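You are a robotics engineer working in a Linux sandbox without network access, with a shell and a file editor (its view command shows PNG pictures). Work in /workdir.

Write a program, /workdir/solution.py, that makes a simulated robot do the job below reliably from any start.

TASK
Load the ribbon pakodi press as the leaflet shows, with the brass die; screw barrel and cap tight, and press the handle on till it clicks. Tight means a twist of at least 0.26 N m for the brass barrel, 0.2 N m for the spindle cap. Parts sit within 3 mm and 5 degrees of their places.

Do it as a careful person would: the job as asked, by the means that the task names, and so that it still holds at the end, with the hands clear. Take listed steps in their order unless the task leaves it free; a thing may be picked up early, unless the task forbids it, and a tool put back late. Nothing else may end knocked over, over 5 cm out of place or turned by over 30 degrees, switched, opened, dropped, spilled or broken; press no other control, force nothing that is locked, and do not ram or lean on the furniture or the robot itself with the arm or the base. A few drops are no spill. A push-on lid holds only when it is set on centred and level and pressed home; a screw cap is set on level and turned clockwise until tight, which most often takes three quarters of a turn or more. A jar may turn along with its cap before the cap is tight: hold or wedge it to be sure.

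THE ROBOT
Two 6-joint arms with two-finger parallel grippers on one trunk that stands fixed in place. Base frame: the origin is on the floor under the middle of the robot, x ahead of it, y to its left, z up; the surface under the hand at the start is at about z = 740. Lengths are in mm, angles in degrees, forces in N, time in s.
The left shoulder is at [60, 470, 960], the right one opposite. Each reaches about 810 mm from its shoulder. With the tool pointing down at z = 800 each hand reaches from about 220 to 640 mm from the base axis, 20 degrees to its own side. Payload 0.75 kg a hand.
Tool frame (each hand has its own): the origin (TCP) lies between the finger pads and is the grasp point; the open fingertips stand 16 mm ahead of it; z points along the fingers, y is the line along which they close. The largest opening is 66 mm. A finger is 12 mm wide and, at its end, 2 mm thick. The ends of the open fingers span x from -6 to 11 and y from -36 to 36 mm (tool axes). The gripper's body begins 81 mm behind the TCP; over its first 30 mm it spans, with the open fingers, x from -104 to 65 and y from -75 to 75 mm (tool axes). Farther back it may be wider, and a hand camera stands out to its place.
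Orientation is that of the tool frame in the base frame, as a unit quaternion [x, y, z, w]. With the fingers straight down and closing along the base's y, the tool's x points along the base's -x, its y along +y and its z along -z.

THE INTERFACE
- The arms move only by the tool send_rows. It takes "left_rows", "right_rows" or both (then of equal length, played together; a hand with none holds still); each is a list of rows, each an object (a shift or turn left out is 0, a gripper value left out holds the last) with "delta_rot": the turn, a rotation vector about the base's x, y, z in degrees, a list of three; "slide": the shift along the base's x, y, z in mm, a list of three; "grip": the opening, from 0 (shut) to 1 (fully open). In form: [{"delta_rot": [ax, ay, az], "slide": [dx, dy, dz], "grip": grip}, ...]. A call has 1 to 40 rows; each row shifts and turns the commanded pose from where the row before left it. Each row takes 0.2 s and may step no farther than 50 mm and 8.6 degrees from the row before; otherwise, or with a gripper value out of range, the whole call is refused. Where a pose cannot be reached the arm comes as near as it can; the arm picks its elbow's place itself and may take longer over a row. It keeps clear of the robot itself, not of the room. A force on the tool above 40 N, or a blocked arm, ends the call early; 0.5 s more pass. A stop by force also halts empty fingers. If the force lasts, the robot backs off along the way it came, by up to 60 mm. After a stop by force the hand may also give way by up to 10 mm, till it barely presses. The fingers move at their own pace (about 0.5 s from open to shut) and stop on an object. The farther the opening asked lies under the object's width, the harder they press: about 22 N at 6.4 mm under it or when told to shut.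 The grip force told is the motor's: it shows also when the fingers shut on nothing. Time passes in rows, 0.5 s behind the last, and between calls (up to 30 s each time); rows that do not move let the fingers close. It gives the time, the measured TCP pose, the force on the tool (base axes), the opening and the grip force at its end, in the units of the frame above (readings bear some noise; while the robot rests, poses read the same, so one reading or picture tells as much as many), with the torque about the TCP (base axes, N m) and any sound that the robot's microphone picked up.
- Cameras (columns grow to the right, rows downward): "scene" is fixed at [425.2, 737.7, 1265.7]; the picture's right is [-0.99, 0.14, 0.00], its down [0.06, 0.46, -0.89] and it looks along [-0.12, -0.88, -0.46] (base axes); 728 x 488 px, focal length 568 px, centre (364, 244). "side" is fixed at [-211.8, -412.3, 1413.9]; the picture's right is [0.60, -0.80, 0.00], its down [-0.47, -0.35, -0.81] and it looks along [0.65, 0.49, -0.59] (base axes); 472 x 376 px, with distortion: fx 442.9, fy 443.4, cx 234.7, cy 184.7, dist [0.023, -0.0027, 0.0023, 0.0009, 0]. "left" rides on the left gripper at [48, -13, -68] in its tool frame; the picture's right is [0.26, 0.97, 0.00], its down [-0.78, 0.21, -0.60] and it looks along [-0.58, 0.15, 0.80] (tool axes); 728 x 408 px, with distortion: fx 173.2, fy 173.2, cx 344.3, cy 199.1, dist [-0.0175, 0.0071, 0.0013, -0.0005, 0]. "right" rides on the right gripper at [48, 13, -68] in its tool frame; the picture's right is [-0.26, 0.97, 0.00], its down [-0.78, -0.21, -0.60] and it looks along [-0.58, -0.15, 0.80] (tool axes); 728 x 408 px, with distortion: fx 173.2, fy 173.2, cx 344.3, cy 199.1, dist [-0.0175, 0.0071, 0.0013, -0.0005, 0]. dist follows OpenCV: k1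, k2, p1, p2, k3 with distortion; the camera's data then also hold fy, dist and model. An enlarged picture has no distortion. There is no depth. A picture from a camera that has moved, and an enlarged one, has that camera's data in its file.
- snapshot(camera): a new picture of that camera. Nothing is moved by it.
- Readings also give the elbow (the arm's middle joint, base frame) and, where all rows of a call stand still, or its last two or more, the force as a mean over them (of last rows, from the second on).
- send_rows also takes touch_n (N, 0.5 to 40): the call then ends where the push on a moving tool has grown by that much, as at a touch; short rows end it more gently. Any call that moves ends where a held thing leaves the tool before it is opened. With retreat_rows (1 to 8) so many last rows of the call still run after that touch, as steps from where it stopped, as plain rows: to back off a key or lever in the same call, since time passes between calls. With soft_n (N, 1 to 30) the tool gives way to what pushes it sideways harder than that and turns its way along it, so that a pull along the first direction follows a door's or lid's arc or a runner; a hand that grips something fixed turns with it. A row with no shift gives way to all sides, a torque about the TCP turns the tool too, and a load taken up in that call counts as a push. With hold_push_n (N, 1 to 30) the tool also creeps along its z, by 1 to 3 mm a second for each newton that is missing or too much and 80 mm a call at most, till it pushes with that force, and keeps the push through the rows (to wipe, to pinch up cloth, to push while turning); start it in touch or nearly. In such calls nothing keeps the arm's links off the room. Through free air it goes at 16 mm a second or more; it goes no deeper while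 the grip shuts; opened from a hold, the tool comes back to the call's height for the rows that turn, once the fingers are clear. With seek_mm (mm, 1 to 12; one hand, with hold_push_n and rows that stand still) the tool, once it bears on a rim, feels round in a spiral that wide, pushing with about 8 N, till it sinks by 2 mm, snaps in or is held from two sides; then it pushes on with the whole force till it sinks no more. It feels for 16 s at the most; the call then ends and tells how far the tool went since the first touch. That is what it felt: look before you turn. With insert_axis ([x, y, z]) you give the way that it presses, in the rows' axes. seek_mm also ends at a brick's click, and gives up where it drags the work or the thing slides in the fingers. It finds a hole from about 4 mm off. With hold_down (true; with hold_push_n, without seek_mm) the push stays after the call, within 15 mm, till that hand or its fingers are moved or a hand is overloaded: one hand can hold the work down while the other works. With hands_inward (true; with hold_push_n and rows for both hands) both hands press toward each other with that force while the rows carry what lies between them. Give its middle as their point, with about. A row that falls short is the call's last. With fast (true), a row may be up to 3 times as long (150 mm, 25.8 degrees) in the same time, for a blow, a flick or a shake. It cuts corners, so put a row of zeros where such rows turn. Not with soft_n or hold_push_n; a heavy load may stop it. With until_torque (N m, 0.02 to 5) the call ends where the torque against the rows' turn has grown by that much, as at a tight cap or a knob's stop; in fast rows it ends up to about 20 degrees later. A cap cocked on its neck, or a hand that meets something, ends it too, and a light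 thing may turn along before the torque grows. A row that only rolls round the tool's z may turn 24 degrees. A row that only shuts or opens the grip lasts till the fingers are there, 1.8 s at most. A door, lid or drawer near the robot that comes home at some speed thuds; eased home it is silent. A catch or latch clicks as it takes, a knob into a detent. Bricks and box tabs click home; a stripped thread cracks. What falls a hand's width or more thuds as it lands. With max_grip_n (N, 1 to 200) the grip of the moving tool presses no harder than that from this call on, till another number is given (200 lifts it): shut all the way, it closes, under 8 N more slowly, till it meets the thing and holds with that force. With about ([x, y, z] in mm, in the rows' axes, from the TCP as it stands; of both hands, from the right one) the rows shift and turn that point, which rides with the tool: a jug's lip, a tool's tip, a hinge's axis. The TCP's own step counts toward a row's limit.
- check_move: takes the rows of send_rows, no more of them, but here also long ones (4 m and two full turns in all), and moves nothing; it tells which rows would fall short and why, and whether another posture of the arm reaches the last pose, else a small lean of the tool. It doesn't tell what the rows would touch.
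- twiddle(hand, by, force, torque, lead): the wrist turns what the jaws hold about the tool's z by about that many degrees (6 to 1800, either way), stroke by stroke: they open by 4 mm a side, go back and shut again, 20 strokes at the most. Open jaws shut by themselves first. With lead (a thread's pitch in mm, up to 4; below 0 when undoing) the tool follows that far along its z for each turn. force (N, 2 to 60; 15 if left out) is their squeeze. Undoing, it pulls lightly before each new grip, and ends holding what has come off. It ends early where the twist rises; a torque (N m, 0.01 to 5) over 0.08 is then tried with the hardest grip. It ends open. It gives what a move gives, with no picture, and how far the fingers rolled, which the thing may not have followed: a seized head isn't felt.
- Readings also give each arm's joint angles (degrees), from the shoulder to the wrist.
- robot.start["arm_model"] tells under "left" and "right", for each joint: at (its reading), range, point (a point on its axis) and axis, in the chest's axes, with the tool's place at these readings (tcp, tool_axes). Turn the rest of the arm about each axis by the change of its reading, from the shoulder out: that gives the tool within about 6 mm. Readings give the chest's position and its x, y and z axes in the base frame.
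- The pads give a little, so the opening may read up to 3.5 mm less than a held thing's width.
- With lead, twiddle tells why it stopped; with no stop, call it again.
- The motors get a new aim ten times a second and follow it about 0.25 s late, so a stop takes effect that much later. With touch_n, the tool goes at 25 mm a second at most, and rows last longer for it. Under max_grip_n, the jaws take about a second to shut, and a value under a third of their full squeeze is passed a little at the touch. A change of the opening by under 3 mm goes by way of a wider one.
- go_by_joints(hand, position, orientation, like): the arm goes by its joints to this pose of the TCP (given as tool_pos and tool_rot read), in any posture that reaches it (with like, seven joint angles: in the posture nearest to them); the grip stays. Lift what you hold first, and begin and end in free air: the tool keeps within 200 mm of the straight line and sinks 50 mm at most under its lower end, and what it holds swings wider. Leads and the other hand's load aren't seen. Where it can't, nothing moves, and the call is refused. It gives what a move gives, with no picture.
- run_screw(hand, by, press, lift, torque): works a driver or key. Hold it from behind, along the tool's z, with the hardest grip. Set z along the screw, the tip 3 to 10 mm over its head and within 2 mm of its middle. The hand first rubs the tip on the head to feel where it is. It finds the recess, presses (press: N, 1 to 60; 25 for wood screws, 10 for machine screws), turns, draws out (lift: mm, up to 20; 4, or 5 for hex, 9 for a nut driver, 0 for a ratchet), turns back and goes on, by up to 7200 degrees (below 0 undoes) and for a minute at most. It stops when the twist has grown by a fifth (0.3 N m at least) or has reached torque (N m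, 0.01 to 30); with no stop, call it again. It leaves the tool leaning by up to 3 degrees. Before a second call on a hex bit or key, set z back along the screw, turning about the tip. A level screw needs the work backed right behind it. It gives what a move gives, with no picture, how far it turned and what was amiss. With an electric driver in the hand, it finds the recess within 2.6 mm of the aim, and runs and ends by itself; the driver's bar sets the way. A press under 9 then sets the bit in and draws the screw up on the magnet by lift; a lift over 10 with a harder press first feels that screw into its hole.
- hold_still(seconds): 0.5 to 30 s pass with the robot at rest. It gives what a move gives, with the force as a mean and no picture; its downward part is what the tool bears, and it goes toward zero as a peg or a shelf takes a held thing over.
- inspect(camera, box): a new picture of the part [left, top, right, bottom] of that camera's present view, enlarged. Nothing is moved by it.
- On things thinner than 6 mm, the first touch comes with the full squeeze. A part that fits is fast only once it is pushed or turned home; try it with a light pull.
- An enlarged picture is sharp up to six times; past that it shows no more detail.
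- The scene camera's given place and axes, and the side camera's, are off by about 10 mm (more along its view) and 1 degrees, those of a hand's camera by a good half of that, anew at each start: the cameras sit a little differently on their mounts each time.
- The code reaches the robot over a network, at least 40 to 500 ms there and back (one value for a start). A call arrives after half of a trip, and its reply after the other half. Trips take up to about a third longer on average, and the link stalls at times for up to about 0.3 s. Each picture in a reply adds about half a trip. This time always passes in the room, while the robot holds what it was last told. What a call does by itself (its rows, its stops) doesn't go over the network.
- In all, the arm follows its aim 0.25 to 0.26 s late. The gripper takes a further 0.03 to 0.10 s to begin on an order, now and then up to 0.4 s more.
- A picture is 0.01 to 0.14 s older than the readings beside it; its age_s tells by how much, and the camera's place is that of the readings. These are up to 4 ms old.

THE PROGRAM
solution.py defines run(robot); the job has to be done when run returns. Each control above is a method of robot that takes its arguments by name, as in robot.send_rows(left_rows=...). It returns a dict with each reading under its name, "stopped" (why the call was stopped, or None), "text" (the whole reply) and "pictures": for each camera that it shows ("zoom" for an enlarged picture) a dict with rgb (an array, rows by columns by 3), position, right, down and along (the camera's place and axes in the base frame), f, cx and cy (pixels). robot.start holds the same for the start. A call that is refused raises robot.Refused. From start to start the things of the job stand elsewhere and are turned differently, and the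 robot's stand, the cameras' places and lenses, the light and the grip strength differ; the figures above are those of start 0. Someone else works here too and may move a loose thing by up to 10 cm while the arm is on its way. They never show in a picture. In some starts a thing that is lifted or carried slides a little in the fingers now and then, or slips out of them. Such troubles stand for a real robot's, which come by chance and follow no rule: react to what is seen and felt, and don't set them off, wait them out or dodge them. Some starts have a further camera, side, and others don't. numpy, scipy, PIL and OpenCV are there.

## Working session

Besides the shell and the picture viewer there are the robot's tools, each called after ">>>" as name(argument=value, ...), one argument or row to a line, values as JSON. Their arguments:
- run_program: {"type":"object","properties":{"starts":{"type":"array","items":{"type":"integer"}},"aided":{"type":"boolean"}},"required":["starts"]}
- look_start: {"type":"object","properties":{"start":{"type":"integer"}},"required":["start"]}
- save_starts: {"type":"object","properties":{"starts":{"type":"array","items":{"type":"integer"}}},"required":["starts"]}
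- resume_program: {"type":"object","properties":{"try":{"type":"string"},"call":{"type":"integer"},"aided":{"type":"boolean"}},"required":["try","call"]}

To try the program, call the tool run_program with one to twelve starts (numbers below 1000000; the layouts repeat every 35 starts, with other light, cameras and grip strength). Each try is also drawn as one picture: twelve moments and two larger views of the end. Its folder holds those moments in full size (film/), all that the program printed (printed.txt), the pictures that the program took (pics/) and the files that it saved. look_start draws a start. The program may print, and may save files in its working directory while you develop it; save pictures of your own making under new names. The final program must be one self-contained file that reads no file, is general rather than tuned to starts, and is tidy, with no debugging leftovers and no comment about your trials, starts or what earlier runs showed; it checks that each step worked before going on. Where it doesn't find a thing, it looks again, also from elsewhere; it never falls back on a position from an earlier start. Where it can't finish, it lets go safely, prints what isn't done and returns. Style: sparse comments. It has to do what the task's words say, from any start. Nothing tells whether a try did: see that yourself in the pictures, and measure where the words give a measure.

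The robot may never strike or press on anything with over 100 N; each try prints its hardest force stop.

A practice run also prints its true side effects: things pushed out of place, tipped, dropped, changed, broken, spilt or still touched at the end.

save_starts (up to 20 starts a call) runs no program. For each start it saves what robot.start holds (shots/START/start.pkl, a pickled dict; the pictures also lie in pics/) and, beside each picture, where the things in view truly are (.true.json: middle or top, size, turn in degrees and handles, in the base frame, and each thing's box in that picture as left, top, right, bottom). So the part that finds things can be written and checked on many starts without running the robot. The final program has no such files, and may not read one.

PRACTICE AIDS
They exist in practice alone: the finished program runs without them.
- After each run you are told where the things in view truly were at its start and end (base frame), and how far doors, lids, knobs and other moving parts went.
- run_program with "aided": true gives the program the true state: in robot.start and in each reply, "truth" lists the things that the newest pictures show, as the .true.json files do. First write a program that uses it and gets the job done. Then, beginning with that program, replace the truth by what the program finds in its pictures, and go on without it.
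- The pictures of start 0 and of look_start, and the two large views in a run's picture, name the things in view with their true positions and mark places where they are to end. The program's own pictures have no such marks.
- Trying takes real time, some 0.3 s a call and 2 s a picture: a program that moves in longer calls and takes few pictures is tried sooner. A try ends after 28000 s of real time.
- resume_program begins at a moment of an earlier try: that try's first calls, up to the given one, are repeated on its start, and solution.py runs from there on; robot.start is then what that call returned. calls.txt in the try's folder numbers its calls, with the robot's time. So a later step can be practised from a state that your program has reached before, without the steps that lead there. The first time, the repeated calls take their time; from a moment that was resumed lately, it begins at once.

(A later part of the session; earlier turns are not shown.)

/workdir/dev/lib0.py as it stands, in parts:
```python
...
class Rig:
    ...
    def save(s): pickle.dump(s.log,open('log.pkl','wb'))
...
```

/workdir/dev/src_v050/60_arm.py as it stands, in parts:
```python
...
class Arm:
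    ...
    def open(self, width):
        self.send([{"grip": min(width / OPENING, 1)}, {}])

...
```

View /workdir/runs/065_start396/film.png

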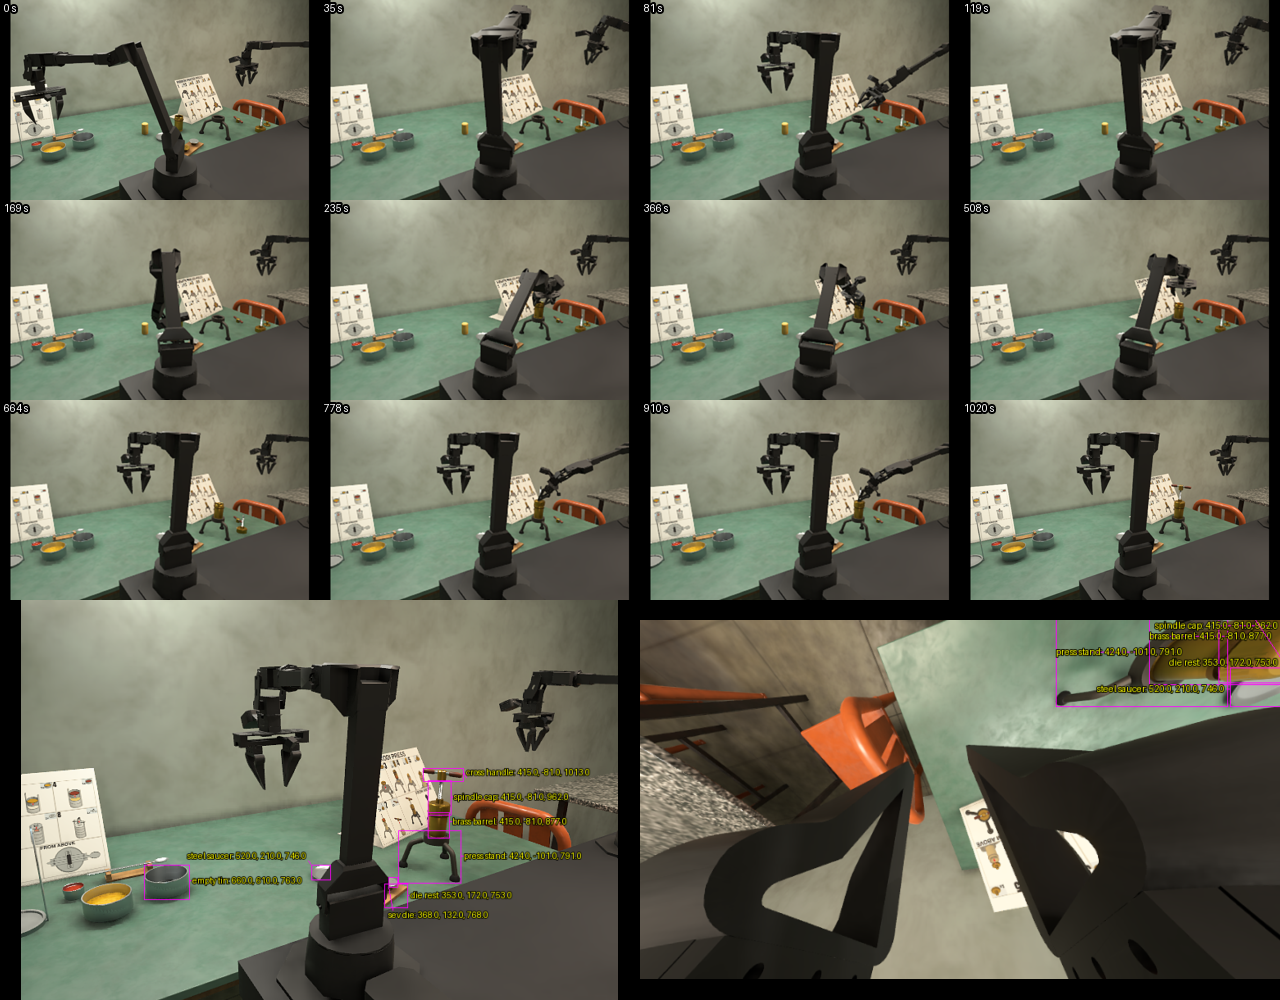

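```bash
cd /workdir && python - <<'E'
from PIL import Image, ImageDraw
ns=[486,491,494,497,500,501,502,503,506,507,508,512,513,514,515,518,519,520,524,525,526,528]
W=Image.new('RGB',(6*260,4*260))
for i,n in enumerate(ns):
    im=Image.open(f'runs/065_start396/pics/{n:03d}_zoom.png').convert('RGB'); im.thumbnail((258,258))
    ImageDraw.Draw(im).text((4,4),str(n),fill=(255,0,255))
    W.paste(im,((i%6)*260,(i//6)*260))
W.save('dev/cap396.png')
E
sed -n '480,515p' runs/065_start396/calls.txt | cut -c1-220
```

```text
480 621.1 s send_rows
481 621.3 s inspect
482 622.6 s send_rows
483 623.9 s send_rows
484 625.3 s send_rows
485 626.8 s send_rows
486 628.3 s send_rows
487 629.6 s send_rows
488 630.9 s send_rows
489 631.8 s send_rows
490 633.0 s send_rows
491 634.7 s send_rows
492 641.6 s send_rows
493 642.7 s send_rows
494 645.2 s send_rows
495 647.6 s send_rows
496 648.7 s send_rows
497 648.9 s snapshot
498 649.2 s inspect
499 650.5 s inspect
500 651.2 s inspect
501 651.9 s inspect
502 652.5 s inspect
503 653.0 s snapshot
504 655.0 s send_rows
505 656.9 s send_rows
506 657.1 s snapshot
507 657.4 s snapshot
508 660.0 s send_rows
509 661.1 s send_rows
510 663.6 s send_rows
511 664.7 s send_rows
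512 667.1 s send_rows
513 669.6 s send_rows
514 669.8 s snapshot
515 670.1 s inspect
```

View /workdir/dev/cap396.png

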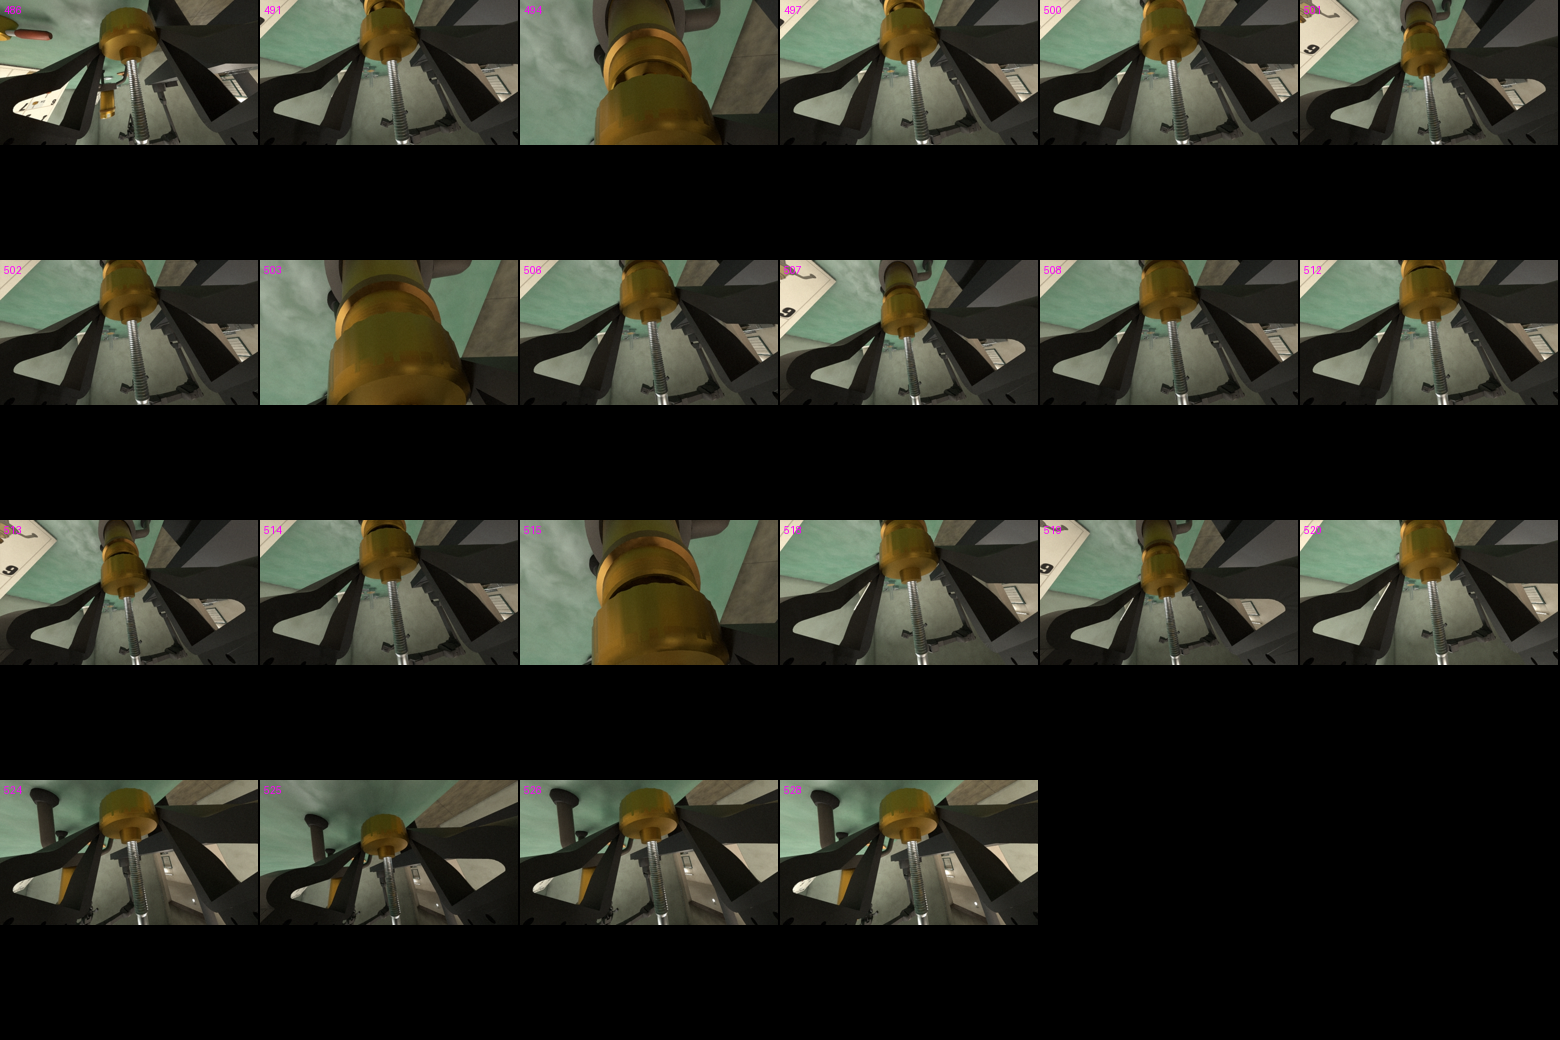

